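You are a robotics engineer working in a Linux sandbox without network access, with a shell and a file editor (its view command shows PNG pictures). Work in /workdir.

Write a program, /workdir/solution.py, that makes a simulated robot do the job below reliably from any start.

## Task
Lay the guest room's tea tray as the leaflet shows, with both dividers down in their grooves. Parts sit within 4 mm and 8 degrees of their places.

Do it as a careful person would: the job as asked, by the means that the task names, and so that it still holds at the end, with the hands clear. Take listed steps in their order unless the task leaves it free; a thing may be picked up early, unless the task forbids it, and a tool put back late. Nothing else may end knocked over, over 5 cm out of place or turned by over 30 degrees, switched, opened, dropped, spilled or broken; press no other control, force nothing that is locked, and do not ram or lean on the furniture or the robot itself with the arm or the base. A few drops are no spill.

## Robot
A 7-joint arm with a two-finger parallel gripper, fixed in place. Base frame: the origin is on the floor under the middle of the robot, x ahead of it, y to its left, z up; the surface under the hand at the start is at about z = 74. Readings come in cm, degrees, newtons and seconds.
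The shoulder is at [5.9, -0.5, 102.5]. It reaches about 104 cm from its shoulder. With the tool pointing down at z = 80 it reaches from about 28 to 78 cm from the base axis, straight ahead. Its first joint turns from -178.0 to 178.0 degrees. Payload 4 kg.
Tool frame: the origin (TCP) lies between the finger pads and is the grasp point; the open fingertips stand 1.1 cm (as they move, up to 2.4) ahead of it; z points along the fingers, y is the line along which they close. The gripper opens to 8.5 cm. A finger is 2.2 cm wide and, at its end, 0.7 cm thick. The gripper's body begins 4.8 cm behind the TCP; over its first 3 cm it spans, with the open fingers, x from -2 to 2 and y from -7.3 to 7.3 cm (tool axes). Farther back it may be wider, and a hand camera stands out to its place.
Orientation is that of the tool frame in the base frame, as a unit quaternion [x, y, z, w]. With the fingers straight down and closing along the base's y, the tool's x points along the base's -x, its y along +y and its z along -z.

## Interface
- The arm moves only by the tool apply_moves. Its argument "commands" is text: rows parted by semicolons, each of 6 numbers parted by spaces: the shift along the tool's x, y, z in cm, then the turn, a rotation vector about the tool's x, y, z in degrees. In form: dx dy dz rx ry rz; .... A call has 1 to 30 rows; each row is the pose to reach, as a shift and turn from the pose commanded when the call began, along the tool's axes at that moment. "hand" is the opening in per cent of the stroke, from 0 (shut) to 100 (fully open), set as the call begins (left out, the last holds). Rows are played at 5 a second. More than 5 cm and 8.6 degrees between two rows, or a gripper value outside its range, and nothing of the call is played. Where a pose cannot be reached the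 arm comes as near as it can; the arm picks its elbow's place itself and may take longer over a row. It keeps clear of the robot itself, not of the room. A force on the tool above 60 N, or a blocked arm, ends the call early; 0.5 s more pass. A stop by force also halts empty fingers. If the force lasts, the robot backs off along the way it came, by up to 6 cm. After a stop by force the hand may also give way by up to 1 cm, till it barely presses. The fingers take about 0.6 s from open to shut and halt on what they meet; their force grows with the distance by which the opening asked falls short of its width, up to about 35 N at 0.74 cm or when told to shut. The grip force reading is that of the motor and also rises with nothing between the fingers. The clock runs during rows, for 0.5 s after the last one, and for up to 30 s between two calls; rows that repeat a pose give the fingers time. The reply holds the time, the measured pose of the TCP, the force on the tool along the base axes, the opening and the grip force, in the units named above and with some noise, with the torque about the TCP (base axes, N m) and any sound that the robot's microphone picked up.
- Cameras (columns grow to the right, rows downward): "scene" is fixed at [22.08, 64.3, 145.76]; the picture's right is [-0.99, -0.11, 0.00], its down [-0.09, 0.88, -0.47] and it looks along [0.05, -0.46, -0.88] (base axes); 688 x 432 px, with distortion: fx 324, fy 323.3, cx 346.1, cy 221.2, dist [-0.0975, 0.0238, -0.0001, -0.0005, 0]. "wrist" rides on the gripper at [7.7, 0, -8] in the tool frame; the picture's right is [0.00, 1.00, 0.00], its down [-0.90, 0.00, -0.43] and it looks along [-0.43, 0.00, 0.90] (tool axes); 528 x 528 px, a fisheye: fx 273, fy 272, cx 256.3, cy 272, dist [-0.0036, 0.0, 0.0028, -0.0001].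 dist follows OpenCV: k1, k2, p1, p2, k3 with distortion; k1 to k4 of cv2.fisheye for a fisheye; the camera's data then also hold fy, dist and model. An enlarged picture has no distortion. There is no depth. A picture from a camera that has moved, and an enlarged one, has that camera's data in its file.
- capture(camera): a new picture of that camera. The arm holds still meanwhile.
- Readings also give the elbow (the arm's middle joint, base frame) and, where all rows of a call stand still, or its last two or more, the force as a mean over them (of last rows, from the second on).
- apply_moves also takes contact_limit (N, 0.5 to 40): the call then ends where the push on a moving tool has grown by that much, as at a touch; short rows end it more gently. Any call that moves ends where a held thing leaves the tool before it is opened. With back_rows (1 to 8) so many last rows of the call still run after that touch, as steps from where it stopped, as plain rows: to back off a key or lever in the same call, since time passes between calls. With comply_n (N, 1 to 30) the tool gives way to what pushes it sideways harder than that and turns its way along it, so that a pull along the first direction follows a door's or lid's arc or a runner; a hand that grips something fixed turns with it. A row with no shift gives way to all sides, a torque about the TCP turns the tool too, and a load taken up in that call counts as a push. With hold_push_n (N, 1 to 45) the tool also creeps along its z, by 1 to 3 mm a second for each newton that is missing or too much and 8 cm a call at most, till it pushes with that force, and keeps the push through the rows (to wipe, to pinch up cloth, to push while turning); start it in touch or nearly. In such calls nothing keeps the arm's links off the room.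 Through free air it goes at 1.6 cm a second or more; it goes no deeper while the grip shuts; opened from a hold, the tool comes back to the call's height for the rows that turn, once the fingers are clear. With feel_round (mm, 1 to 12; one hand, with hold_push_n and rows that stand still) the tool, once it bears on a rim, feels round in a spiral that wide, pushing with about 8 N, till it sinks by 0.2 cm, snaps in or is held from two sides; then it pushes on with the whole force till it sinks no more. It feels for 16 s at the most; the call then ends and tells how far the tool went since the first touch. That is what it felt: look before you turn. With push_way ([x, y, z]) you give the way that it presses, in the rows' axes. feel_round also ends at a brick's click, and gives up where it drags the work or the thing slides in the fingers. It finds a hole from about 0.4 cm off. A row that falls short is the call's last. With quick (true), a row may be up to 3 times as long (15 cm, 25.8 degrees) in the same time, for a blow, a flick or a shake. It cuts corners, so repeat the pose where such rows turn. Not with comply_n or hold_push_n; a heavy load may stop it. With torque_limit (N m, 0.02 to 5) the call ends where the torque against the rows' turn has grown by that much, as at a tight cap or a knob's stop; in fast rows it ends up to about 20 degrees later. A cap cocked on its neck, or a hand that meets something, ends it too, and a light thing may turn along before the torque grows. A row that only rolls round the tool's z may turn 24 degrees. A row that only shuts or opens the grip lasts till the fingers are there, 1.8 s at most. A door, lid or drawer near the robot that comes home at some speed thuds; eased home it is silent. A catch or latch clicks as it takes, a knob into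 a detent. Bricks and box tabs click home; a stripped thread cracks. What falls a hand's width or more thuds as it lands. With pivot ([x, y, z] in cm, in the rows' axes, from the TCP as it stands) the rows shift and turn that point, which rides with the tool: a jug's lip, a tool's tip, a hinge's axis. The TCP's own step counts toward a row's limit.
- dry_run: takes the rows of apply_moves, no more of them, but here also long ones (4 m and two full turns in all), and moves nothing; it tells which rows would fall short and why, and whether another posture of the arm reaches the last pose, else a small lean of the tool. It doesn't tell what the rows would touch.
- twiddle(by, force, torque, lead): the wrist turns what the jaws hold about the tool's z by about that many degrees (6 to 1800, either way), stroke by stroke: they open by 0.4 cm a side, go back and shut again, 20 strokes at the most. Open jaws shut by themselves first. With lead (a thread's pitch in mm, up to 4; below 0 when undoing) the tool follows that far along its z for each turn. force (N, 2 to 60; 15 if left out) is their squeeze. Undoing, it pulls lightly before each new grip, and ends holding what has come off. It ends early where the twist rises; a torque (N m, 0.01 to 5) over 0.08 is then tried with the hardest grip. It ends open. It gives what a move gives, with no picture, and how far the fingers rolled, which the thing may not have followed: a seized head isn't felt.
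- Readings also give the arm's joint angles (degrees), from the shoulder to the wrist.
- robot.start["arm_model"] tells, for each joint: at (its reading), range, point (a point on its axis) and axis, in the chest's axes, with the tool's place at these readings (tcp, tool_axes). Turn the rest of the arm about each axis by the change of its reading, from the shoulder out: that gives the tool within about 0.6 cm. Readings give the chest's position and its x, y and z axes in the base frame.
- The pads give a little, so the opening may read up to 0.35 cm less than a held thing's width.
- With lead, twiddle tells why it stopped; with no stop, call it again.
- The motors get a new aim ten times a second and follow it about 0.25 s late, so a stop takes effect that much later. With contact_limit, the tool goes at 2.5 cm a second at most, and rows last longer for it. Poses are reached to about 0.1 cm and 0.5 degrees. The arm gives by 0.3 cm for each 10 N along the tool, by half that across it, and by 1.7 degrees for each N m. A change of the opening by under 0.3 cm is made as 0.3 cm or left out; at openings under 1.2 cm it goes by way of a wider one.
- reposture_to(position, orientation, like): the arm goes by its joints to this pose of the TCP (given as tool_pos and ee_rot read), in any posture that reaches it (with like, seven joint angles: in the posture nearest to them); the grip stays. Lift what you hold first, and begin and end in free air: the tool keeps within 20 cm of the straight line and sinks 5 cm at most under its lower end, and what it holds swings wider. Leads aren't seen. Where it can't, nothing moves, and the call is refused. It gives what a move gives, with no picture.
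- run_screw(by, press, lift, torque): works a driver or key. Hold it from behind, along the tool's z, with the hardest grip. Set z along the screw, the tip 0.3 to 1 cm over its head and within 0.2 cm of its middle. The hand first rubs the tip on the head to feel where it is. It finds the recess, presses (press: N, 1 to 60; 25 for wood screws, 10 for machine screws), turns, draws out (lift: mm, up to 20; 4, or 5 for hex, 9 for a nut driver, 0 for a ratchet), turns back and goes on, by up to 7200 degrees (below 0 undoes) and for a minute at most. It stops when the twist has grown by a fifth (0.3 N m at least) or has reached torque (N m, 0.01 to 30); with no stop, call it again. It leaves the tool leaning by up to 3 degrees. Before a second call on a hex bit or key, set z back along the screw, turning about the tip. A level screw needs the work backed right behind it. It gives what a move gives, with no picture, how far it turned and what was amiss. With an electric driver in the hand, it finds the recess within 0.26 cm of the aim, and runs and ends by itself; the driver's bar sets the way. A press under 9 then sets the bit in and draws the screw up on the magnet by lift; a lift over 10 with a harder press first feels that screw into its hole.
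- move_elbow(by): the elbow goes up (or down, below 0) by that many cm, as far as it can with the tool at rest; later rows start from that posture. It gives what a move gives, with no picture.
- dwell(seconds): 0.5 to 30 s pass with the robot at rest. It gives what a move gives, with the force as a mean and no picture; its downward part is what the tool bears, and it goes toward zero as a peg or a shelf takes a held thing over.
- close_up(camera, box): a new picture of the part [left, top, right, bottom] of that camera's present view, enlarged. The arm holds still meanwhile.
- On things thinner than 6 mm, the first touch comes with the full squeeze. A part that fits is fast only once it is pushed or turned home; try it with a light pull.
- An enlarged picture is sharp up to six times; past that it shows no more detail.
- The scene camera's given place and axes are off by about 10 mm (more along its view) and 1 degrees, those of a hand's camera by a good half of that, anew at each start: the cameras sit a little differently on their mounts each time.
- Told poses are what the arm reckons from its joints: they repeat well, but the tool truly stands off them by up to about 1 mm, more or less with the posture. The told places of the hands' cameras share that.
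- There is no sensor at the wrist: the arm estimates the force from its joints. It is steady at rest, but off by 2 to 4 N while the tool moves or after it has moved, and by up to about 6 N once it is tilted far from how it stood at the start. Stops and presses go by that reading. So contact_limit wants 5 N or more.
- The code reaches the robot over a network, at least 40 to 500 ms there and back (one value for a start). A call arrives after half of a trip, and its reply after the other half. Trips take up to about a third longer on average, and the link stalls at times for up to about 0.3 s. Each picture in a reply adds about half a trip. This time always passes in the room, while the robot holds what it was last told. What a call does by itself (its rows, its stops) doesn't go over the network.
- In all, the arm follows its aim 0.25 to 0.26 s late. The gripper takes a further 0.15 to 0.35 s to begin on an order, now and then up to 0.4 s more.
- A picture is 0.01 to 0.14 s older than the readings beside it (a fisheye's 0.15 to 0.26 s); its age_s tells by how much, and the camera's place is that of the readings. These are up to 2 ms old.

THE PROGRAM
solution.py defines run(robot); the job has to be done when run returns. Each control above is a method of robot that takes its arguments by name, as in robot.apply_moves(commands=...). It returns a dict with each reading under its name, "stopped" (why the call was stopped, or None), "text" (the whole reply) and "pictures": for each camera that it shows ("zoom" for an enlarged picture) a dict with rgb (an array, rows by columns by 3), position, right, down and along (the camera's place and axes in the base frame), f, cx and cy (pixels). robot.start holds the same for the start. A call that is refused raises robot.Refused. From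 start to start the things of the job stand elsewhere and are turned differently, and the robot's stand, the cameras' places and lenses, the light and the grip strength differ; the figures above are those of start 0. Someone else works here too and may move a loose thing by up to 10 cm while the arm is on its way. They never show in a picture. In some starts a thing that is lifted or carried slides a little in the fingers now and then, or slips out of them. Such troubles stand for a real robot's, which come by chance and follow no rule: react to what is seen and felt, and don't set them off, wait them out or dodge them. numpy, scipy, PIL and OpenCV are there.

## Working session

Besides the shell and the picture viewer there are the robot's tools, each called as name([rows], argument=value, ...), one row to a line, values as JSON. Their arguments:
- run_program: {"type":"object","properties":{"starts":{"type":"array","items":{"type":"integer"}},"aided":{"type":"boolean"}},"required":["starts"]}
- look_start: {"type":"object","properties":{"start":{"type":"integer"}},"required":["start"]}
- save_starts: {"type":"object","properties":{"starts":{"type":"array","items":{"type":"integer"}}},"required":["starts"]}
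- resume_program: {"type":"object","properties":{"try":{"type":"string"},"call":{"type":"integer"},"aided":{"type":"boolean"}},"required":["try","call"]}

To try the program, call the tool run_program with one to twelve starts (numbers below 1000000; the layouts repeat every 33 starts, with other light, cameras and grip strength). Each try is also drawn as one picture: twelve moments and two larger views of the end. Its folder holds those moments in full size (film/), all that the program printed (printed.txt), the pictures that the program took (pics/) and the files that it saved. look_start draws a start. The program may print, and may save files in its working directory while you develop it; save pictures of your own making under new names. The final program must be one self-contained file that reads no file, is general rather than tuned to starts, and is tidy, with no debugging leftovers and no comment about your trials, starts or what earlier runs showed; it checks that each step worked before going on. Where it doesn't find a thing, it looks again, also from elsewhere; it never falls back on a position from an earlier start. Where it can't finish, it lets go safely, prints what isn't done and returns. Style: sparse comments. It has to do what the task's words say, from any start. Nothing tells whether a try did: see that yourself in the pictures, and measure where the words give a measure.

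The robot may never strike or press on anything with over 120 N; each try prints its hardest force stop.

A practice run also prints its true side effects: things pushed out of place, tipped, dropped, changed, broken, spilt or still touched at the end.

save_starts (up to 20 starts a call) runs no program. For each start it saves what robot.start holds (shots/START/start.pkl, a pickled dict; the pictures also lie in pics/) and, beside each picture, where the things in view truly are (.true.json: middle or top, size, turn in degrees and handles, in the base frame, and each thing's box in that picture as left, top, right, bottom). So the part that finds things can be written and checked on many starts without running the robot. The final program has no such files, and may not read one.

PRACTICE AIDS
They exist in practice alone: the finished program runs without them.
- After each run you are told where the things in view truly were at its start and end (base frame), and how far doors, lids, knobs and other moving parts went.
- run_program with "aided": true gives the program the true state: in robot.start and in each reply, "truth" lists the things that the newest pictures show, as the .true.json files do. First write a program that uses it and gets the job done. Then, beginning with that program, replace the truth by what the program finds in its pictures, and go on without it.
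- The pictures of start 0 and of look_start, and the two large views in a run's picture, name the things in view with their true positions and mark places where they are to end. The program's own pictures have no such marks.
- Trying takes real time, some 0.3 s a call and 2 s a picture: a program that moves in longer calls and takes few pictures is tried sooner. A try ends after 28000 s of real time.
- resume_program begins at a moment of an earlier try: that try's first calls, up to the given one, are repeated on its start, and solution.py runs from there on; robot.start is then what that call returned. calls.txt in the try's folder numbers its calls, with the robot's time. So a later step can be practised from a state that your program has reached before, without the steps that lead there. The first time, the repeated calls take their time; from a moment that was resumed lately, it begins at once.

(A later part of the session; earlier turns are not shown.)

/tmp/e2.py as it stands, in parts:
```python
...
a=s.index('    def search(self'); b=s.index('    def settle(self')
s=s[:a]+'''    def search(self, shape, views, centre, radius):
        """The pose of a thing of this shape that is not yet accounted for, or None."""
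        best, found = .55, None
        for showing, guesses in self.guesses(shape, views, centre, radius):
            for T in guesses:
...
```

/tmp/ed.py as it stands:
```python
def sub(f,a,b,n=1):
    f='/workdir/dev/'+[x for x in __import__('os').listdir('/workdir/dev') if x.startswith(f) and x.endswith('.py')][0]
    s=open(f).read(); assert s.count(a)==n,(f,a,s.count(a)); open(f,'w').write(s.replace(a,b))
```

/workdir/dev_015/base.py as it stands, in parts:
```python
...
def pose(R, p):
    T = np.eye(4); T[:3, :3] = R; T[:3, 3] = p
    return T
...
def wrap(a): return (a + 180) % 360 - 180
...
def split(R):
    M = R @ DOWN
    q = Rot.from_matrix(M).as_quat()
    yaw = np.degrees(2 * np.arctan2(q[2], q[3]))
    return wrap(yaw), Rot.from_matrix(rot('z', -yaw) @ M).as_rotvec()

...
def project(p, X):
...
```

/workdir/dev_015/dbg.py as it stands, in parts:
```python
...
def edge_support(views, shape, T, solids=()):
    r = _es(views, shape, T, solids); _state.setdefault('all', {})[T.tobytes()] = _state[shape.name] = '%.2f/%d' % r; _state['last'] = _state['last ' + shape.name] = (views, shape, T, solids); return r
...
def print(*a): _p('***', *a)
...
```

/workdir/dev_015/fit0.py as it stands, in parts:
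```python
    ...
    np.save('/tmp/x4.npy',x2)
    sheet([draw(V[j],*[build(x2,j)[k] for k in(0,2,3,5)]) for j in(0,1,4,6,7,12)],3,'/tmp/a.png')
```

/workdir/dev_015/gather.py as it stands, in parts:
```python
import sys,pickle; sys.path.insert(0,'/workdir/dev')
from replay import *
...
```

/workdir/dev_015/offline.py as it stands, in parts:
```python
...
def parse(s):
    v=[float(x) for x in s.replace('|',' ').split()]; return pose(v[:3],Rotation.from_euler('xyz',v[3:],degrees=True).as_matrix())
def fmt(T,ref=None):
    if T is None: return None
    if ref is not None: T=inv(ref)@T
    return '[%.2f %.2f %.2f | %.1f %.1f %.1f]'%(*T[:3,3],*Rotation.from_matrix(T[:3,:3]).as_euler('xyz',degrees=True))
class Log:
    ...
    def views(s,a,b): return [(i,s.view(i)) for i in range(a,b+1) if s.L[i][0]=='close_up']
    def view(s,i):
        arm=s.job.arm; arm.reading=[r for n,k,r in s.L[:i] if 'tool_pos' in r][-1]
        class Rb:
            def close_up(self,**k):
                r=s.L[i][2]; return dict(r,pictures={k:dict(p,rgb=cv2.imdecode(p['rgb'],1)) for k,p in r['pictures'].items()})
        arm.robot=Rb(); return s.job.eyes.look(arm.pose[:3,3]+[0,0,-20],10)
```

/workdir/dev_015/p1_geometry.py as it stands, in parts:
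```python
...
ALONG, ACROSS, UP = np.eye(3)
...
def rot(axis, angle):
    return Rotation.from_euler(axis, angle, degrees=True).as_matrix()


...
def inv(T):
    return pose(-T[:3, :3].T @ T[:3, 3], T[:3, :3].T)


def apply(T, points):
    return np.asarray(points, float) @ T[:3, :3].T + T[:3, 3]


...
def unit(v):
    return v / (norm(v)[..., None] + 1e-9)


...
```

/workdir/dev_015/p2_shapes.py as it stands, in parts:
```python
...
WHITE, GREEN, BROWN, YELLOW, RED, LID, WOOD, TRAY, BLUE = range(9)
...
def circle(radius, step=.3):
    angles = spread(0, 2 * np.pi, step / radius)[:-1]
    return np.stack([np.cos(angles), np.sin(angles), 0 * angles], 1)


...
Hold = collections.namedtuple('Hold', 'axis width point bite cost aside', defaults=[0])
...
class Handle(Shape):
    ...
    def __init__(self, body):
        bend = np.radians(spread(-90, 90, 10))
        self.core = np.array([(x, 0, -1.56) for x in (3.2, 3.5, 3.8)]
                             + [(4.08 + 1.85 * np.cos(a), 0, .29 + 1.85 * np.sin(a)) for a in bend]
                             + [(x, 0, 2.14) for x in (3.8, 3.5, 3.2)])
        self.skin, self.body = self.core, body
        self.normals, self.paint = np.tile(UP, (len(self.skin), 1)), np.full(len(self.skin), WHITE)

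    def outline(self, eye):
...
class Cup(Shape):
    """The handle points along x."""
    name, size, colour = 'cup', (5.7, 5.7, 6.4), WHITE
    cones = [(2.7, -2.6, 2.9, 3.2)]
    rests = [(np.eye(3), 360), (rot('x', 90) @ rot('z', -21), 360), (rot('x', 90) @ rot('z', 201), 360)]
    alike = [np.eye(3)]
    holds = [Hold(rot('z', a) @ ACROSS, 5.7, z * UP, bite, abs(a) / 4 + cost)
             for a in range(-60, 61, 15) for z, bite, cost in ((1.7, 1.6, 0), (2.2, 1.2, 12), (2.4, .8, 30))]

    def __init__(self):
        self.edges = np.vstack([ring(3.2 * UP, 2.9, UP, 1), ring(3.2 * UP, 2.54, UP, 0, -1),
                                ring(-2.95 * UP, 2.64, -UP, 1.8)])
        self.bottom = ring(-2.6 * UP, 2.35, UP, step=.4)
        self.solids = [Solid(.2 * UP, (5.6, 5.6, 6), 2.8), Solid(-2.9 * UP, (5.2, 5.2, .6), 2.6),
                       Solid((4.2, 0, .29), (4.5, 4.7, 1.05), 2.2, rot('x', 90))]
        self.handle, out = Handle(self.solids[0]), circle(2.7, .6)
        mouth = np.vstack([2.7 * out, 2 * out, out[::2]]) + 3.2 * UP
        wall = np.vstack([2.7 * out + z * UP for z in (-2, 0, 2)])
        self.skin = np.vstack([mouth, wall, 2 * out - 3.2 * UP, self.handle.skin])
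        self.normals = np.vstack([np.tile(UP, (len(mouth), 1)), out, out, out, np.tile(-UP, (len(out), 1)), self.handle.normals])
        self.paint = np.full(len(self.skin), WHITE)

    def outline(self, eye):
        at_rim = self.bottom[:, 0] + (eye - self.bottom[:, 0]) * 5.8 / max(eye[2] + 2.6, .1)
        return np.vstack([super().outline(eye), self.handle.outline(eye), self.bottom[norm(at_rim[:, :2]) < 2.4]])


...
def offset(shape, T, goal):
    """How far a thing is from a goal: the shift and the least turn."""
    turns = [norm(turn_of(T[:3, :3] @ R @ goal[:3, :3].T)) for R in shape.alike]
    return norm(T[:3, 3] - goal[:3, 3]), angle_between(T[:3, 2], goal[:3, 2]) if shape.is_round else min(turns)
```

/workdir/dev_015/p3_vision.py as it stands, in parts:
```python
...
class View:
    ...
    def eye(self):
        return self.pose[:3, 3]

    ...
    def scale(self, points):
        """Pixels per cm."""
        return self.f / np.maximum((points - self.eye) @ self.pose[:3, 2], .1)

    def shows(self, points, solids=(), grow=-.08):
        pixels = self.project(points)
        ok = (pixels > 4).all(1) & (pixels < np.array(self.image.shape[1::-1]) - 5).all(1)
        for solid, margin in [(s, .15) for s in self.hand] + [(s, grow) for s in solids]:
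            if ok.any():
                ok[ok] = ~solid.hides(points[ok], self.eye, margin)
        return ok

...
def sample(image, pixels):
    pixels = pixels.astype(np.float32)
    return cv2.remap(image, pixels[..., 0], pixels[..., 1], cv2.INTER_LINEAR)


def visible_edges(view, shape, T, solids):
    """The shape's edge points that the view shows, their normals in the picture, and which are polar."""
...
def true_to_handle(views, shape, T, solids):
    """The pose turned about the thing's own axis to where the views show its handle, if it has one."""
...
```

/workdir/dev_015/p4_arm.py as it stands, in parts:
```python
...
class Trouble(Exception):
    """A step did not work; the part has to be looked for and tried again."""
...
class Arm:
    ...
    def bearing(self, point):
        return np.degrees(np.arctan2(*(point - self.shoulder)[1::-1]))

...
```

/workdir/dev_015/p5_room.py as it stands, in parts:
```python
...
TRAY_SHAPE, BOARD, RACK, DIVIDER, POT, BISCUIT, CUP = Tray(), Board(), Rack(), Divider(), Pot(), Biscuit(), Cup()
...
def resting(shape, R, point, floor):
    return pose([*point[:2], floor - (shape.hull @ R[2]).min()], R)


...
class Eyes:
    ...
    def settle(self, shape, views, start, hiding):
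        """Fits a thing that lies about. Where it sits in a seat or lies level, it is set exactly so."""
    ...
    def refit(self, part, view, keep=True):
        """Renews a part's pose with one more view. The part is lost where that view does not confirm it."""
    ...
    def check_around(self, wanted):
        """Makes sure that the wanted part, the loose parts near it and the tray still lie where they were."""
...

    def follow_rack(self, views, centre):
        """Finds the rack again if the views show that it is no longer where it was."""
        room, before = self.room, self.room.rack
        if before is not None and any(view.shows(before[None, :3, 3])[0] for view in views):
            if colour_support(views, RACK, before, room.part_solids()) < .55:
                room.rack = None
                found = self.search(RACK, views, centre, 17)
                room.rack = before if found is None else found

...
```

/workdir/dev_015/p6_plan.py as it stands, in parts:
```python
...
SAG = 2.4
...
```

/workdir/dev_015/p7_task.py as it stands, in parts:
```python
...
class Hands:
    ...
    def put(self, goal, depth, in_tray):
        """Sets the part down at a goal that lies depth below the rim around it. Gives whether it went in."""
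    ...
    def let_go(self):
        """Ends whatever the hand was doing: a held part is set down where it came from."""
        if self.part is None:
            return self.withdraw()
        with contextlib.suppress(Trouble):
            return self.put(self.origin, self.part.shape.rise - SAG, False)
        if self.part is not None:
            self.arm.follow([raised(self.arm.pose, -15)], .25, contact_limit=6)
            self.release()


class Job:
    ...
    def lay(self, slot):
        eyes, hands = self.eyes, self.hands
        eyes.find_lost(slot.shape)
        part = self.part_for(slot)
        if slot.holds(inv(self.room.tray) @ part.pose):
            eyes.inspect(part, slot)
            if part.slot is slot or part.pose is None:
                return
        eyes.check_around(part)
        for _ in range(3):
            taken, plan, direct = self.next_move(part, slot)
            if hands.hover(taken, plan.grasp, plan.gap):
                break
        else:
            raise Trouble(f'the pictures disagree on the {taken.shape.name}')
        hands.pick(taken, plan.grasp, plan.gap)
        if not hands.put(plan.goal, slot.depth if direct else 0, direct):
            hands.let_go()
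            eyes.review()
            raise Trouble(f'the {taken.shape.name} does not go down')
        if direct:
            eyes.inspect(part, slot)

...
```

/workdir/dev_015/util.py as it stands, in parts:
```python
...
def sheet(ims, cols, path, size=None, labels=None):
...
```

```bash
cd /workdir; cat dev/lib.py dev/util.py; cat > /tmp/cv.py <<'E'
import sys; sys.path.insert(0,'/workdir/dev')
from offline import *
cases=[('015_start45',211,'32.97 8.42 2.81 | -90.0 21.0 -168.9'),('015_start45',249,'19.02 -13.56 2.80 | 90.0 21.0 -47.2'),('015_start38',124,'-26.79 -5.58 2.80 | 90.0 21.0 -13.6'),('015_start33',162,'-26.58 -13.11 2.80 | -90.0 21.0 134.0')]
ims=[];labs=[]
for run,k,p in cases:
    g=Log(run); T=g.room.tray@parse(p); v=g.views(k-1,k)[-1][1]
    im=v.image.astype(np.uint8); 
    pts,n,pol=visible_edges(v,CUP,T,[])
    o=im.copy()
    for q in v.project(apply(T,pts)): cv2.circle(o,tuple(int(x) for x in q),1,(255,0,0),-1)
    ims+=[im,o]; labs+=[run[4:]+' %d'%k,'%.2f'%edge_support([v],CUP,T)[0]]
sheet(ims,4,'/tmp/a.png',470,labs)
E
python3 /tmp/cv.py
```

```text
import os
_d=os.path.dirname(os.path.abspath(__file__))
for _f in sorted(f for f in os.listdir(_d) if f[0]=='p' and f[1].isdigit()):
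    exec(compile(open(os.path.join(_d,_f)).read(),_f,'exec'))
from util import *
def overlay(v,items,solids=()):
    im=v.image.astype(np.uint8).copy()
    for sh,T in items:
        P,n,pol=visible_edges(v,sh,T,solids)
        for q in v.project(apply(T,P)): cv2.circle(im,tuple(int(a) for a in np.round(q*4)),4,(255,0,255),-1,cv2.LINE_AA,2)
    return im
import numpy as np, cv2, pickle
from PIL import Image
def sheet(ims, cols, path, size=None, labels=None):
    ims=[np.ascontiguousarray(i if i.ndim==3 else np.dstack([i]*3)).astype(np.uint8) for i in ims]
    if size: ims=[cv2.resize(i,(size,int(size*i.shape[0]/i.shape[1])),interpolation=cv2.INTER_AREA) for i in ims]
    h=max(i.shape[0] for i in ims); w=max(i.shape[1] for i in ims)
    rows=(len(ims)+cols-1)//cols
    S=np.zeros((rows*h,cols*w,3),np.uint8)
    for k,i in enumerate(ims):
        i=i.copy()
        if labels: cv2.putText(i,str(labels[k]),(3,14),0,.45,(0,0,0),3); cv2.putText(i,str(labels[k]),(3,14),0,.45,(255,255,0),1)
        S[k//cols*h:k//cols*h+i.shape[0],k%cols*w:k%cols*w+i.shape[1]]=i
    Image.fromarray(S).save(path)
```

View /tmp/a.png

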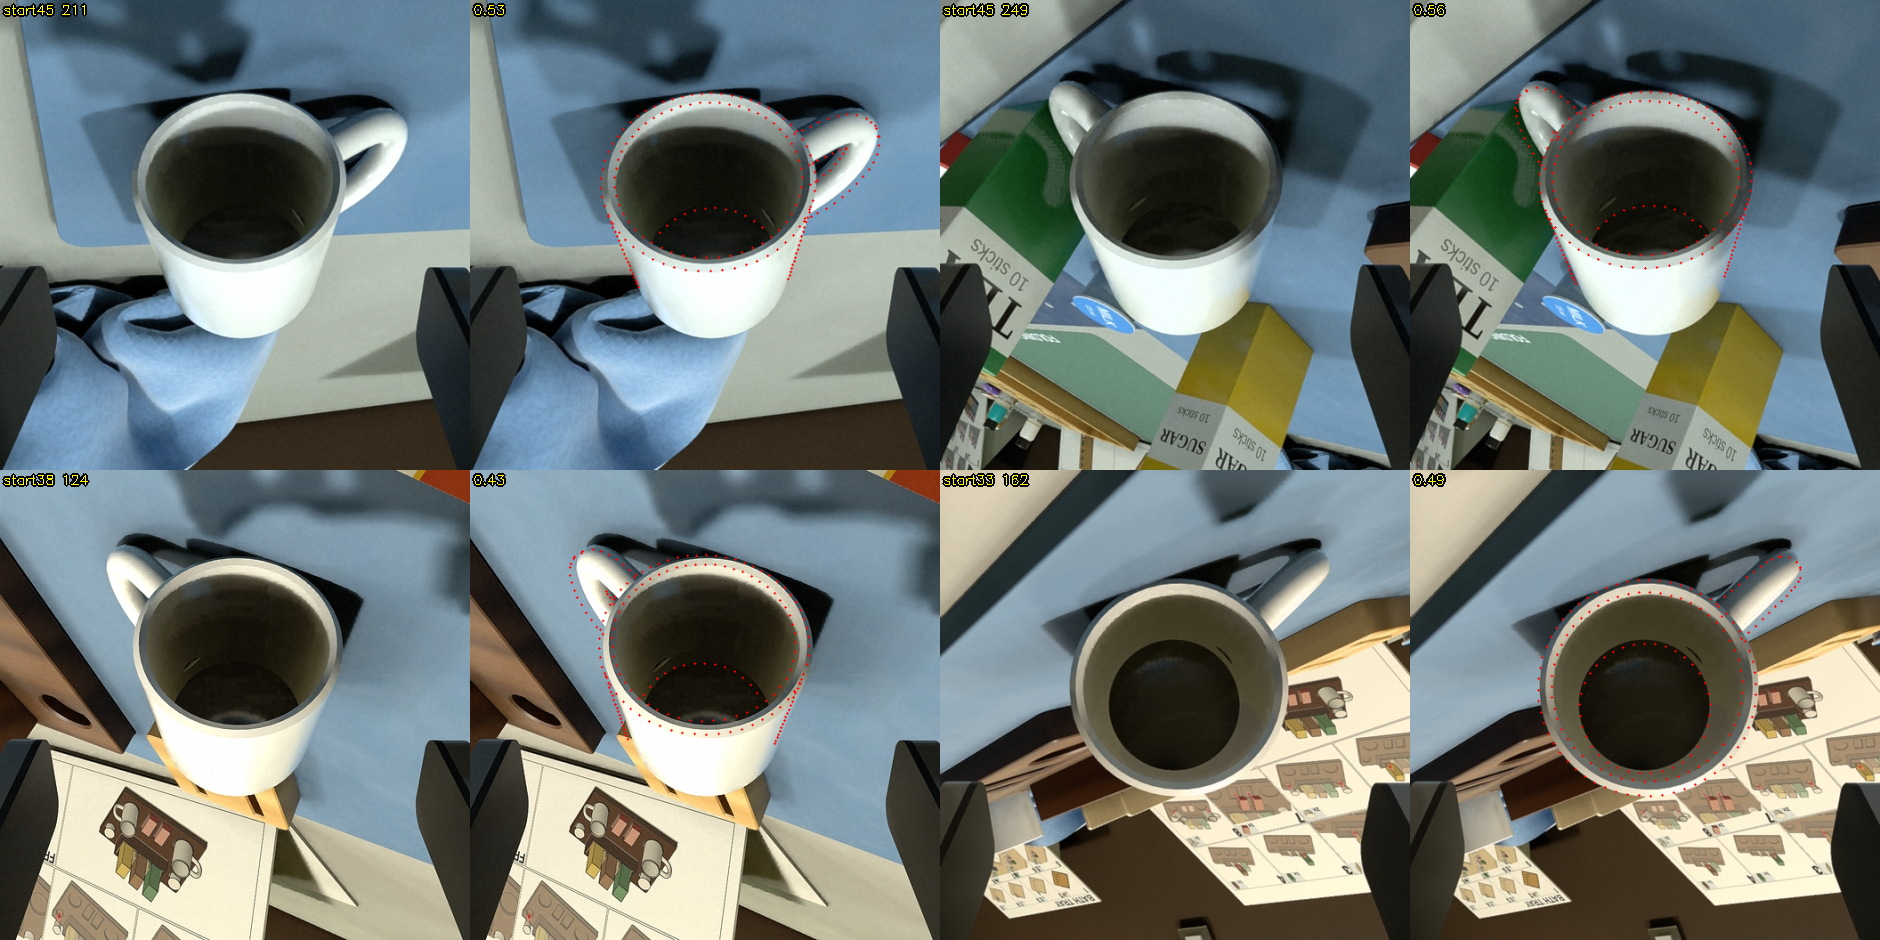

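```bash
cd /workdir; cat > /tmp/fl2.py <<'E'
import sys; sys.path.insert(0,'/workdir/dev')
from offline import *
import glob
cases=[]
for run in sorted(os.path.basename(p) for p in glob.glob('/workdir/runs/01[45]_*')):
    try: g=Log(run)
    except Exception as e: print(run,e); continue
    r=g.room; goal=None
    for n,l in enumerate(g.tr):
        if 'tipping' in l: goal=r.tray@parse(re.findall(r'\[(.*?)\]',l)[0])
        if 'search cup' in l and goal is not None:
            k=int(l.split()[0]); vs=[v for _,v in g.views(k-5,k)]
            F=r.tray@parse(re.findall(r'\[(.*?)\]',l)[0]) if '[' in l else None
            more=[int(m.split()[0]) for m in g.tr[n:n+6] if 'refit cup' in m][:1]
            hv=[v for _,v in g.views(k+1,more[0])] if more else []
            for v in vs+hv: v.blurs={}
            print(run,k,fmt(goal,r.tray),fmt(F,r.tray),len(vs),len(hv))
            cases.append(dict(run=run,k=k,goal=goal,F=F,vs=vs,hv=hv)); goal=None
ims=[];labs=[]
for c in cases:
    F=c['goal']; V=(c['vs']+c['hv'])[:5]
    for i in range(5):
        if i>=len(V): ims.append(np.zeros((190,190,3))); labs.append(''); continue
        v=V[i]; q=np.clip(v.project(F[None,:3,3])[0].astype(int),0,v.image.shape[0]); h=min(int(6*v.scale(F[:3,3])),290); im=np.pad(v.image,((300,300),(300,300),(0,0)))
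        ims.append(cv2.resize(im[q[1]-h+300:q[1]+h+300,q[0]-h+300:q[0]+h+300],(190,190))); labs.append(f"{c['run'][9:]} {c['k']} %.2f"%(unit(v.eye-F[:3,3])@F[:3,2]))
sheet(ims,10,'/tmp/a.png',None,labs)
E
python3 /tmp/fl2.py
```

```text
015_start33 116 [-26.98 -13.44 2.81 | -90.0 21.0 95.2] [-27.45 -13.38 2.86 | 93.8 22.9 99.6] 3 2
015_start33 218 [-26.98 -13.44 2.81 | -90.0 21.0 98.2] [-27.55 -13.36 2.89 | 94.1 23.1 102.7] 3 2
015_start34 115 [-33.00 -3.56 2.79 | -90.0 21.0 141.0] [-33.40 -3.71 2.89 | 93.6 22.6 144.2] 3 0
015_start34 246 [-33.00 -3.56 2.79 | -90.0 21.0 -67.9] [-30.50 -2.96 2.81 | 95.5 22.6 -62.5] 3 1
015_start37 147 [21.02 4.44 2.79 | -90.0 21.0 73.5] [21.06 4.36 2.79 | -90.0 21.0 73.6] 3 2
015_start37 177 [33.03 8.43 2.79 | -90.0 21.0 174.5] [32.88 8.02 2.92 | 92.7 23.1 178.0] 3 2
015_start38 119 [-26.94 -5.51 2.81 | 90.0 21.0 -12.4] [-26.79 -5.58 2.80 | 90.0 21.0 -13.6] 3 2
015_start38 239 [-20.95 -13.52 2.81 | 90.0 21.0 140.1] [-21.09 -13.43 2.80 | 90.0 -51.0 139.3] 3 1
015_start39 113 [-26.98 -11.48 2.82 | 90.0 21.0 -23.7] [-27.01 -11.51 2.81 | 90.0 21.0 -23.4] 3 2
015_start41 119 [-24.96 -5.51 2.82 | 90.0 21.0 -63.5] [-24.97 -5.54 2.81 | 90.0 21.0 -64.2] 3 2
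015_start41 162 [-24.96 -5.51 2.82 | 90.0 21.0 -57.2] [-25.00 -5.55 2.81 | 90.0 21.0 -57.5] 3 2
015_start43 116 [-26.99 -13.51 2.81 | 90.0 21.0 -78.8] [-27.02 -13.58 2.80 | 90.0 21.0 -79.6] 3 2
015_start45 184 [18.98 -13.52 2.80 | 90.0 21.0 -46.5] [19.03 -13.57 2.80 | 90.0 21.0 -47.1] 3 2
015_start45 206 [32.99 8.48 2.80 | -90.0 21.0 -169.9] [32.98 8.40 2.80 | -90.0 21.0 -169.0] 3 2
```

View /tmp/a.png

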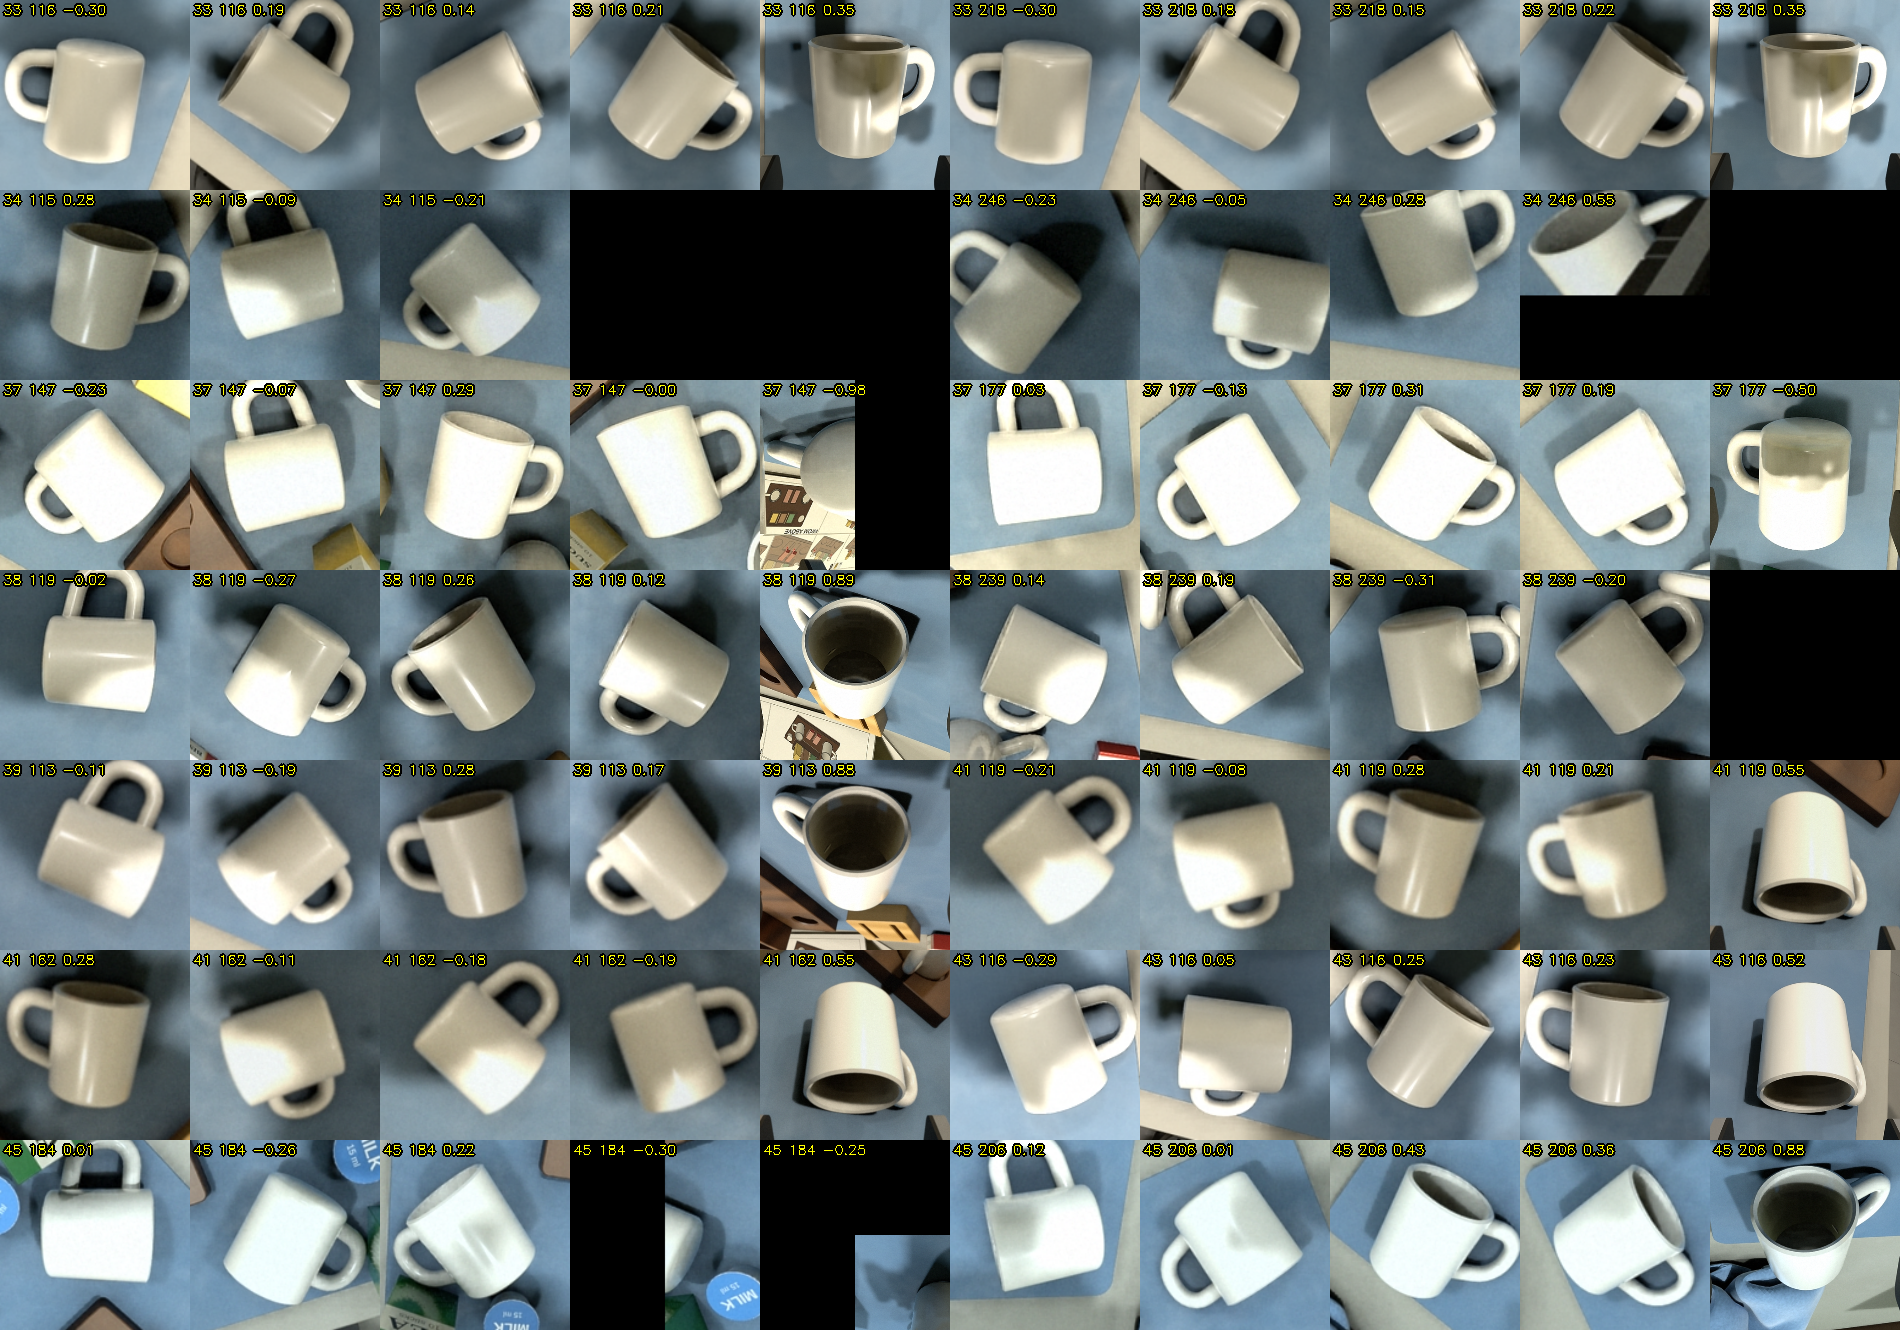

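```bash
cd /workdir; awk '$1>=335 && $1<=400' runs/015_start34/trace.txt | cut -c1-190; echo; sed -n 64,78p runs/015_start33/trace.txt | cut -c1-190; sed -n 86,92p runs/015_start33/trace.txt | cut -c1-190; echo; sed -n 118,140p runs/015_start45/trace.txt | cut -c1-190; for r in 37 39 41 43 45; do grep -A4 "plan cup cost [0-9][0-9][0-9]" runs/015_start$r/trace.txt | cut -c1-150; done
```

```text
335  1000  plan cup cost 155/41 w 5.7 gap 0.90 lean 55 38 twist 96 -43 to [-9.80 -4.80 4.30 | 0.0 0.0 180.0] 0.3s
339  1009  refit cup [-30.88 -3.13 2.79 | -88.6 22.8 -64.4] 0.72/192
342  1015  picked open 5.72 force 19.7 inhand [-0.01 -0.01 0.01 | -0.0 -0.2 0.2]
344  1022  inhand [0.71 0.59 -0.22 | 15.1 -15.8 -0.7] 0.53 F 18.6 0.9s
346  1025  inhand [1.22 1.27 0.96 | 35.7 -31.0 -8.3] 0.73 F 18.7 0.9s
348  1027  inhand [1.14 1.23 1.03 | 36.1 -30.3 -9.3] 0.59 F 19.4 0.9s
349  1029  lined [-0.04 0.07 0.01 | 0.1 0.4 -0.2] tray [0.01 -0.08 0.05 | 0.0 -0.0 -0.0] 0.66/130
350  1029    STOP stopped in row 4: the force on the tool changed by as much a [-0.2, -0.2, 0.4] 18.2 5.6
350  1030  lowered 2.21 [0.06 0.03 2.21 | 0.2 0.3 -0.2] [-0.2, -0.2, 0.4]
352  1031  inhand [1.20 1.22 1.00 | 36.2 -30.3 -9.5] 0.61 F 18.7 0.9s
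353  1033  lined [-0.01 -0.03 -0.07 | 0.0 0.0 0.1] tray [0.01 -0.02 0.05 | 0.0 -0.1 -0.1] 0.67/130
354  1033    STOP stopped in row 5: the force on the tool changed by as much a [0.4, -1.3, -0.4] 18.8 5.6
354  1035  lowered 2.12 [0.06 -0.01 2.12 | 0.1 -0.0 0.1] [0.4, -1.3, -0.4]
356  1036  inhand [1.18 1.18 1.04 | 36.4 -29.9 -9.8] 0.59 F 18.5 0.9s
357  1038  lined [0.01 -0.00 -0.02 | -0.0 -0.2 0.2] tray [0.00 -0.06 0.04 | 0.0 -0.0 -0.1] 0.67/133
358  1038    STOP stopped in row 5: the force on the tool changed by as much a [-1.9, -0.4, 0.5] 18.9 5.6
358  1040  lowered 2.07 [0.03 -0.08 2.07 | -0.1 -0.3 0.3] [-1.9, -0.4, 0.5]
360  1040  inhand [1.20 1.20 1.00 | 36.7 -29.4 -10.6] 0.65 F 18.6 0.9s
361  1042  lined [-0.06 -0.01 -0.02 | -0.3 0.3 -0.2] tray [0.01 -0.01 0.07 | 0.0 -0.1 0.0] 0.62/127
362  1042    STOP stopped in row 5: the force on the tool changed by as much a [-0.8, 0.1, 0.4] 18.6 5.6
362  1044  lowered 2.12 [0.15 -0.07 2.12 | -0.2 -0.4 0.3] [-0.8, 0.1, 0.4]
364  1045  inhand [1.17 1.23 1.00 | 38.8 -26.5 -14.9] 0.64 F 18.8 0.1s
366  1046  inhand [1.19 1.19 1.02 | 39.0 -26.3 -15.4] 0.65 F 19.2 0.9s
367  1048  lined [0.05 0.07 -0.00 | -0.1 -0.1 0.0] tray [0.01 -0.02 0.05 | 0.0 -0.1 -0.0] 0.66/130
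368  1048    STOP stopped in row 5: the force on the tool changed by as much a [0.3, 0.9, -0.6] 18.2 5.6
368  1050  lowered 2.06 [0.08 -0.12 2.06 | -0.0 -0.2 0.0] [0.3, 0.9, -0.6]
370  1051  inhand [1.20 1.21 1.00 | 39.1 -26.3 -15.5] 0.65 F 18.4 0.1s
371  1052  lined [0.05 0.00 -0.02 | -0.1 -0.2 -0.2] tray [0.03 -0.02 0.07 | 0.0 -0.1 -0.0] 0.64/129
372  1052    STOP stopped in row 5: the force on the tool changed by as much a [-0.2, -0.8, 0.2] 18.9 5.6
372  1053  lowered 2.03 [0.11 0.22 2.03 | -0.1 -0.2 -0.2] [-0.2, -0.8, 0.2]
375  1061    STOP stopped in row 10: the arm was blocked (forearm on something [-4.9, -2.3, -1.4] 18.1 5.6
376  1064    STOP stopped in row 17: the arm was blocked (forearm on something [-4.9, -0.2, -1.8] 18.9 5.6
377  1068    SOUND ['heard: thud']
384  1082 review tray [0.02 -0.02 0.01 | 0.0 0.0 -0.0] 0.85/1578
384  1082 *** left cup: the cup does not go down
387  1087  plan none 0.1s
387  1087  plan cup cost 247/45 w 5.7 gap 0.90 lean 14 12 twist 10 -69 to [22.99 0.47 2.79 | 90.0 21.0 -90.1] 7.0s
390  1101  refit cup None 0.39/119
390  1101 *** right cup: the cup is no longer there
397  1117  search cup [-4.65 -7.34 4.42 | 86.2 28.1 164.6] 0.88 0.92 5.7s
399  1126  plan cup cost 206/38 w 5.7 gap 0.45 lean 40 60 twist 7 -135 to [9.80 -4.80 4.30 | 0.0 0.0 0.0] 0.2s

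159   372  plan cup cost 314/41 w 5.7 gap 0.90 lean 55 37 twist 45 137 to [-9.80 -4.80 4.30 | 0.0 0.0 180.0] 0.2s
162   377  refit cup [-26.58 -13.11 2.80 | -90.0 21.0 134.0] 0.49/180
162   377  plan cup cost 344/41 w 5.7 gap 0.45 lean 56 37 twist 43 137 to [-9.80 -4.80 4.30 | 0.0 0.0 180.0] 0.2s
165   382  refit cup [-26.58 -13.12 2.77 | -88.1 22.5 134.3] 0.66/182
168   388  picked open 5.72 force 18.0 inhand [0.03 0.03 0.01 | 0.3 0.3 -0.1]
169   388    STOP stopped in row 7: the held thing left the tool; the commande [2.0, 1.6, -0.4] 0.0 4.72
170   391 *** left cup: the cup slipped out
177   404  search cup [-25.61 -8.63 3.72 | 4.8 22.9 176.6] 0.93 0.98 19.7s
179   426  plan cup cost 16/0 w 5.7 gap 0.90 lean 16 7 twist 44 79 to [-9.80 -4.80 4.30 | 0.0 0.0 180.0] 0.0s
182   434  refit cup [-25.61 -8.64 3.73 | 4.9 23.0 176.7] 0.74/212
185   440  picked open 5.59 force 18.8 inhand [0.07 0.00 -0.01 | 0.2 -0.1 0.1]
187   443  inhand [0.06 0.00 0.06 | 0.3 -0.1 0.1] 0.80 F 18.4 0.1s
188   444  lined [0.02 -0.05 0.00 | -0.3 -0.3 0.4] tray [-0.02 -0.00 0.11 | 0.0 -0.1 0.0] 0.90/125
190   448  lowered -0.01 [0.04 -0.05 -0.01 | 0.3 -0.2 -0.1] [0.6, 1.8, -0.5]
196   457  INSPECT left cup OK [0.00 0.04 -0.00 | 0.0 -0.0 0.2] 0.81/79 tray [0.02 -0.01 0.01 | -0.0 0.0 0.0] 0.88/285
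220   517  plan none 0.0s
220   517  plan cup cost 225/27 w 5.7 gap 0.90 lean 8 9 twist 61 -65 to [33.04 8.50 2.81 | 90.0 21.0 -90.1] 5.8s
223   528  refit cup [-27.57 -13.37 2.88 | 94.4 22.9 102.1] 0.63/150
226   534  picked open 5.51 force 23.6 inhand [0.07 -0.12 0.03 | 0.2 0.1 -0.5]
227   534    STOP stopped in row 26: the held thing left the tool; the command [0.1, 0.5, 1.0] 0.7 5.32
228   541 *** right cup: the cup slipped out
235   556  search cup None False 29.4s

282   673  plan none 0.0s
282   673  plan none 0.0s
282   673 *** left divider: the divider cannot be taken where it lies
289   688  search divider [-21.04 -9.57 0.20 | 68.0 90.0 -112.1] 0.95 0.67 1.8s
291   692  plan none 0.1s
291   692  plan divider cost 306/90 w 5.6 gap 0.90 lean 0 0 twist 63 103 to [-25.02 -13.52 0.20 | 23.7 90.0 -111.3] 2.9s
294   703  refit divider [-21.03 -9.57 0.20 | 57.1 90.0 -123.1] 0.76/89
297   708  picked open 5.6 force 17.6 inhand [0.10 0.00 -0.08 | 0.2 -0.3 -0.0]
299   712  inhand [0.06 -0.00 -0.11 | 0.2 -0.3 -0.0] 0.89 F 17.4 0.1s
300   713  lined [-0.00 0.07 0.00 | 0.0 -0.1 -0.0] tray [-0.00 -0.01 0.00 | -0.0 0.0 -0.0] 0.83/124
302   717  lowered -0.06 [-0.10 -0.04 0.02 | 0.0 0.3 -0.1] [1.1, -0.3, -0.3]
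306   723  plan divider cost 199/90 w 5.6 gap 0.90 lean 60 30 twist -105 -79 to [-2.60 5.80 4.50 | 0.0 0.0 180.0] 0.2s
310   732  refit divider [-24.98 -13.43 0.14 | 1.0 86.3 -134.3] 0.76/89
313   738  picked open 5.6 force 17.2 inhand [0.06 0.00 0.00 | -0.1 -0.1 -0.2]
315   745  inhand [-0.03 0.06 -0.09 | 0.2 3.1 -0.3] 0.83 F 16.8 0.1s
317   747  inhand [-0.03 0.04 -0.03 | -0.1 2.9 -0.6] 0.84 F 17.3 0.1s
318   748  lined [0.05 0.05 0.08 | 0.1 -0.1 -0.2] tray [0.02 -0.05 0.05 | -0.2 0.1 0.1] 0.75/155
320   754  lowered -0.09 [0.03 -0.07 0.31 | -0.2 0.1 -0.2] [1.7, -1.0, -2.5]
326   765  INSPECT left divider OK [0.00 0.11 0.09 | -1.1 -0.1 -179.2] 0.87/169 tray [0.04 -0.02 0.01 | 0.0 -0.0 -0.0] 0.86/571
332   775 review tray [-0.00 -0.02 0.01 | -0.0 0.0 -0.0] 0.90/1442
332   775 *** The tray is laid.
179   446  plan cup cost 408/45 w 5.7 gap 0.90 lean 8 12 twist 36 64 to [-32.98 -1.53 2.79 | 90.0 21.0 -90.0] 7.4s
182   462  refit cup None 0.47/217
182   462 *** left cup: the cup is no longer there
189   478  search cup [32.90 8.43 2.79 | -90.0 24.0 175.2] 0.80 0.90 40.4s
191   510  plan none 0.1s
191   510  plan cup cost 236/41 w 5.7 gap 0.90 lean 38 60 twist 43 -75 to [33.03 8.43 3.19 | 0.0 -0.0 90.0] 2.1s
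194   521  refit cup [32.91 8.42 2.79 | -90.0 21.0 175.3] 0.73/106
197   528  picked open 5.76 force 18.5 inhand [-0.05 -0.05 -0.03 | -0.3 -0.0 -0.2]
199   534  inhand [-0.04 -0.02 -0.17 | 1.2 -0.0 1.2] 0.78 F 18.6 0.1s
200   536  lined [-0.02 0.02 0.04 | 0.3 0.1 0.0] tray [0.02 -0.02 0.00 | 0.0 0.0 -0.0] 0.79/66
--
226   589  plan cup cost 161/45 w 5.7 gap 0.90 lean 31 60 twist 82 -129 to [-32.98 -1.53 3.19 | -0.0 0.0 -45.0] 2.6s
230   602  refit cup [21.07 4.37 2.80 | -90.0 21.0 73.4] 0.59/201
233   608  picked open 5.72 force 19.2 inhand [0.00 0.00 -0.08 | -0.1 -0.3 0.2]
236   618  inhand [0.01 -0.01 -0.37 | 0.8 -2.0 1.5] 0.70 F 19.4 0.1s
237   620  lined [0.00 0.10 0.00 | 0.2 -0.2 0.1] tray [-0.00 -0.01 -0.00 | -0.0 0.0 -0.1] 0.79/355
115   291  plan cup cost 160/45 w 5.7 gap 0.90 lean 31 60 twist 108 -103 to [21.03 2.49 3.21 | 0.0 0.0 45.0] 3.3s
118   300  refit cup [-27.01 -11.49 2.82 | 90.0 21.0 -23.7] 0.54/202
121   306  picked open 5.76 force 18.6 inhand [-0.02 0.04 -0.05 | 0.2 0.3 0.2]
124   319  inhand [-0.03 0.04 -0.26 | -1.0 -0.7 -1.3] 0.73 F 19.2 0.2s
125   320  lined [0.02 0.06 0.08 | 0.2 0.1 -0.1] tray [0.03 0.06 0.00 | 0.0 0.0 -0.0] 0.85/132
121   312  plan cup cost 183/41 w 5.7 gap 0.45 lean 56 37 twist -94 -111 to [-9.80 -4.80 4.30 | 0.0 0.0 180.0] 0.3s
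125   323  refit cup [-24.97 -5.54 2.80 | 90.0 21.0 -64.0] 0.54/206
129   337  picked open 5.76 force 20.6 inhand [0.01 -0.01 -0.05 | -0.1 -0.0 0.1]
131   345  inhand [-0.06 -0.07 -0.08 | -0.1 -0.0 0.1] 0.70 F 20.1 1.0s
132   348  lined [-0.01 -0.09 0.02 | -0.4 -0.3 -0.3] tray [0.00 0.06 -0.04 | -0.1 0.1 0.0] 0.57/159
--
164   439  plan cup cost 186/41 w 5.7 gap 0.45 lean 56 38 twist -89 53 to [9.80 -4.80 4.30 | 0.0 0.0 0.0] 0.3s
167   447  refit cup [-25.01 -5.54 2.81 | 90.0 21.0 -57.4] 0.52/206
170   456  picked open 5.76 force 19.6 inhand [-0.00 0.00 0.01 | 0.0 -0.0 -0.0]
173   465  inhand [-0.03 -0.03 -0.02 | 0.0 -0.0 -0.0] 0.70 F 19.8 1.0s
174   467  lined [0.03 0.08 0.08 | -0.2 -0.0 -0.2] tray [-0.00 -0.00 0.09 | -0.1 0.0 0.0] 0.58/89
118   281  plan cup cost 184/41 w 5.7 gap 0.45 lean 56 37 twist -108 -114 to [-9.80 -4.80 4.30 | 0.0 0.0 180.0] 0.3s
122   292  refit cup [-27.05 -13.59 2.80 | 90.0 21.0 -79.2] 0.58/196
125   299  picked open 5.76 force 18.4 inhand [0.01 -0.01 0.05 | 0.1 -0.1 0.0]
127   306  inhand [-0.02 -0.02 0.11 | 0.1 -0.1 0.0] 0.72 F 18.6 1.2s
128   309  lined [-0.08 0.11 0.02 | -0.1 -0.1 0.0] tray [-0.01 0.01 -0.04 | -0.1 0.1 -0.1] 0.51/155
208   505  plan cup cost 175/45 w 5.7 gap 0.90 lean 31 60 twist -135 98 to [-31.02 -13.52 3.20 | 0.0 0.0 134.9] 5.0s
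211   517  refit cup [32.97 8.42 2.81 | -90.0 21.0 -168.9] 0.52/204
214   524  picked open 5.72 force 17.5 inhand [0.01 0.01 -0.04 | 0.1 -0.1 0.2]
217   537  inhand [0.06 0.07 -0.23 | 2.3 -2.3 4.7] 0.58 F 16.7 0.7s
219   539  inhand [0.12 0.08 -0.25 | 2.7 -3.2 4.6] 0.62 F 16.4 0.7s
--
245   589  plan cup cost 174/41 w 5.7 gap 0.90 lean 38 60 twist 134 -107 to [-31.02 -13.52 3.20 | 0.0 0.0 89.9] 1.7s
249   603  refit cup [19.02 -13.56 2.80 | 90.0 21.0 -47.2] 0.54/188
252   610  picked open 5.76 force 17.6 inhand [0.01 -0.01 0.01 | 0.0 -0.4 0.1]
255   620  inhand [0.01 -0.01 -0.15 | -1.3 -0.8 1.0] 0.70 F 18.0 0.8s
256   622  lined [-0.06 0.01 0.05 | 0.0 -0.1 -0.1] tray [-0.03 0.01 0.00 | -0.0 -0.0 0.0] 0.86/228
```

```bash
cd /workdir; cat /tmp/ed.py; cat > /tmp/e6.py <<'E'
import sys; sys.path.insert(0,'/tmp')
from ed import sub
sub('p2','''        self.skin, self.body = self.core, body
        self.normals, self.paint = np.tile(UP, (len(self.skin), 1)), np.full(len(self.skin), WHITE)
''','''        self.skin, self.body = np.tile(self.core, (3, 1)), body
        self.normals, self.paint = np.repeat([UP, ACROSS, -ACROSS], len(self.core), 0), np.full(len(self.skin), WHITE)
''')
sub('p2','''    alike = [np.eye(3)]
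    holds = [Hold(rot('z', a) @ ACROSS''','''    alike = levels = [np.eye(3)]
    holds = [Hold(rot('z', a) @ ACROSS''')
sub('p2','''        self.skin = np.vstack([mouth, wall, 2 * out - 3.2 * UP, self.handle.skin])
        self.normals = np.vstack([np.tile(UP, (len(mouth), 1)), out, out, out, np.tile(-UP, (len(out), 1)), self.handle.normals])
''','''        top = np.vstack([mouth, self.handle.core])
        self.skin = np.vstack([top, wall, 2 * out - 3.2 * UP])
        self.normals = np.vstack([np.tile(UP, (len(top), 1)), out, out, out, np.tile(-UP, (len(out), 1))])
''')
sub('p5','''    def follow_rack(self''','''    def tell_ends(self, part):
        """Looks at a fallen cup from both ends, which are alike from above. Its mouth is the darker one."""
        centre, ends = part.pose[:3, 3], [part.pose, part.pose @ pose(R=rot('x', 180))]
        hiding, views, shades = self.room.hiding(centre, part), [], []
        for T in ends:
            side = wrap(self.arm.bearing(self.arm.shoulder + T[:3, 2]) - self.arm.bearing(centre))
            views.append(self.view(centre, np.clip(side, -140, 140), 12, 8, -9))
            face = apply(T, 1.4 * circle(1.4) + 3 * UP)
            shown = face[views[-1].shows(face, hiding)]
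            shades += [np.median(sample(views[-1].image, views[-1].project(shown)[None]))] if len(shown) > 9 else []
        part.pose, part.views = ends[np.argmin(shades) if len(shades) == 2 else 0], part.views + views[:1]
        if not self.refit(part, views[1]):
            raise Trouble('the fallen cup is no longer there')

    def follow_rack(self''')
sub('p7','''        eyes.check_around(part)
''','''        eyes.check_around(part)
        if part.shape is CUP and part.pose[2, 2] < .5:
            eyes.tell_ends(part)
''')
sub('p7','''        with contextlib.suppress(Trouble):
            return self.put(self.origin, self.part.shape.rise - SAG, False)
''','''        shape, goal = self.part.shape, self.origin
        swung = goal @ inv(self.as_taken) @ self.in_hand
        if offset(shape, swung, goal)[1] > 12:
            goal = resting(shape, swung[:3, :3], swung[:3, 3], apply(goal, shape.hull)[:, 2].min())
        with contextlib.suppress(Trouble):
            return self.put(goal, shape.rise - SAG, False)
''')
E
python3 /tmp/e6.py
cat > /tmp/fl3.py <<'E'
import sys; sys.path.insert(0,'/workdir/dev')
from offline import *
import glob
for run in sorted(os.path.basename(p) for p in glob.glob('/workdir/runs/015_*')):
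    g=Log(run); r=g.room; goal=None; e=g.job.eyes
    for p in r.parts:
        if p.shape in (CUP,DIVIDER): p.pose=None
    for n,l in enumerate(g.tr):
        if 'tipping' in l: goal=r.tray@parse(re.findall(r'\[(.*?)\]',l)[0])
        if 'search cup' in l and goal is not None:
            k=int(l.split()[0]); vs=[v for _,v in g.views(k-5,k)]
            F=r.tray@parse(re.findall(r'\[(.*?)\]',l)[0]) if '[' in l else None
            more=[int(m.split()[0]) for m in g.tr[n:n+6] if 'refit cup' in m][:1]
            hv=[v for _,v in g.views(k+1,more[0])] if more else []
            print(run,k,fmt(goal,r.tray),fmt(F,r.tray))
            S=F if F[:3,2]@goal[:3,2]>0 else F@pose(R=rot('x',180))
            V=vs+hv
            T=true_to_handle(V,CUP,e.settle(CUP,V,S,[]),[])
            T2=true_to_handle(V,CUP,e.settle(CUP,V,T,[]),[])
            print('     ',fmt(T,r.tray),fmt(T2,r.tray),' '.join('%.2f'%edge_support([v],CUP,T2)[0] for v in V))
            goal=None
E
python3 /tmp/fl3.py
```

```text
def sub(f,a,b,n=1):
    f='/workdir/dev/'+[x for x in __import__('os').listdir('/workdir/dev') if x.startswith(f) and x.endswith('.py')][0]
    s=open(f).read(); assert s.count(a)==n,(f,a,s.count(a)); open(f,'w').write(s.replace(a,b))
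015_start33 116 [-26.98 -13.44 2.81 | -90.0 21.0 95.2] [-27.45 -13.38 2.86 | 93.8 22.9 99.6]
      [-27.08 -13.32 2.77 | -89.0 22.6 96.4] [-27.07 -13.32 2.77 | -89.0 22.6 96.4] 0.84 0.88 0.89 0.88 0.80
015_start33 218 [-26.98 -13.44 2.81 | -90.0 21.0 98.2] [-27.55 -13.36 2.89 | 94.1 23.1 102.7]
      [-27.17 -13.28 2.79 | -88.9 22.4 99.6] [-27.17 -13.28 2.79 | -89.0 22.5 99.5] 0.82 0.87 0.89 0.90 0.77
015_start34 115 [-33.00 -3.56 2.79 | -90.0 21.0 141.0] [-33.40 -3.71 2.89 | 93.6 22.6 144.2]
      [-33.19 -3.38 2.85 | -88.9 22.7 141.4] [-33.19 -3.38 2.85 | -89.0 22.8 141.4] 0.91 0.84 0.86
015_start34 246 [-33.00 -3.56 2.79 | -90.0 21.0 -67.9] [-30.50 -2.96 2.81 | 95.5 22.6 -62.5]
      [-30.94 -3.14 2.81 | -88.8 22.7 -64.1] [-30.94 -3.14 2.81 | -88.8 22.7 -64.1] 0.89 0.83 0.84 0.77
015_start37 147 [21.02 4.44 2.79 | -90.0 21.0 73.5] [21.06 4.36 2.79 | -90.0 21.0 73.6]
      [21.05 4.37 2.72 | -89.2 22.3 73.7] [21.05 4.37 2.72 | -89.2 22.3 73.7] 0.82 0.83 0.80 0.82 0.77
015_start37 177 [33.03 8.43 2.79 | -90.0 21.0 174.5] [32.88 8.02 2.92 | 92.7 23.1 178.0]
      [32.93 8.40 2.78 | -89.5 22.6 175.1] [32.93 8.40 2.78 | -89.5 22.6 175.2] 0.83 0.79 0.80 0.83 0.81
015_start38 119 [-26.94 -5.51 2.81 | 90.0 21.0 -12.4] [-26.79 -5.58 2.80 | 90.0 21.0 -13.6]
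      [-26.78 -5.55 2.83 | 89.9 23.0 -14.0] [-26.78 -5.55 2.83 | 90.0 23.0 -14.0] 0.82 0.83 0.85 0.84 0.50
015_start38 239 [-20.95 -13.52 2.81 | 90.0 21.0 140.1] [-21.09 -13.43 2.80 | 90.0 -51.0 139.3]
      [-21.10 -13.43 2.84 | 91.9 22.8 140.1] [-21.06 -13.39 2.83 | 90.3 22.6 139.4] 0.87 0.87 0.83 0.88
015_start39 113 [-26.98 -11.48 2.82 | 90.0 21.0 -23.7] [-27.01 -11.51 2.81 | 90.0 21.0 -23.4]
      [-27.00 -11.51 2.84 | 89.2 22.4 -23.8] [-27.00 -11.51 2.83 | 89.1 22.2 -23.8] 0.78 0.80 0.90 0.80 0.66
015_start41 119 [-24.96 -5.51 2.82 | 90.0 21.0 -63.5] [-24.97 -5.54 2.81 | 90.0 21.0 -64.2]
      [-24.99 -5.55 2.72 | 89.1 21.2 -64.2] [-25.00 -5.55 2.70 | 88.9 21.1 -64.2] 0.83 0.78 0.83 0.77 0.67
015_start41 162 [-24.96 -5.51 2.82 | 90.0 21.0 -57.2] [-25.00 -5.55 2.81 | 90.0 21.0 -57.5]
      [-25.03 -5.56 2.75 | 89.1 21.1 -57.5] [-25.03 -5.56 2.75 | 89.0 21.3 -57.5] 0.80 0.80 0.82 0.85 0.64
015_start43 116 [-26.99 -13.51 2.81 | 90.0 21.0 -78.8] [-27.02 -13.58 2.80 | 90.0 21.0 -79.6]
      [-27.07 -13.59 2.76 | 89.3 21.8 -79.2] [-27.06 -13.59 2.77 | 89.3 21.9 -79.2] 0.86 0.84 0.85 0.85 0.66
015_start45 184 [18.98 -13.52 2.80 | 90.0 21.0 -46.5] [19.03 -13.57 2.80 | 90.0 21.0 -47.1]
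      [19.01 -13.59 2.75 | 89.3 22.5 -47.2] [19.01 -13.59 2.75 | 89.4 22.5 -47.2] 0.82 0.86 0.89 0.52 0.00
015_start45 206 [32.99 8.48 2.80 | -90.0 21.0 -169.9] [32.98 8.40 2.80 | -90.0 21.0 -169.0]
      [32.98 8.41 2.78 | -89.1 22.5 -168.9] [32.98 8.41 2.79 | -89.2 22.5 -168.9] 0.82 0.83 0.80 0.80 0.60
```

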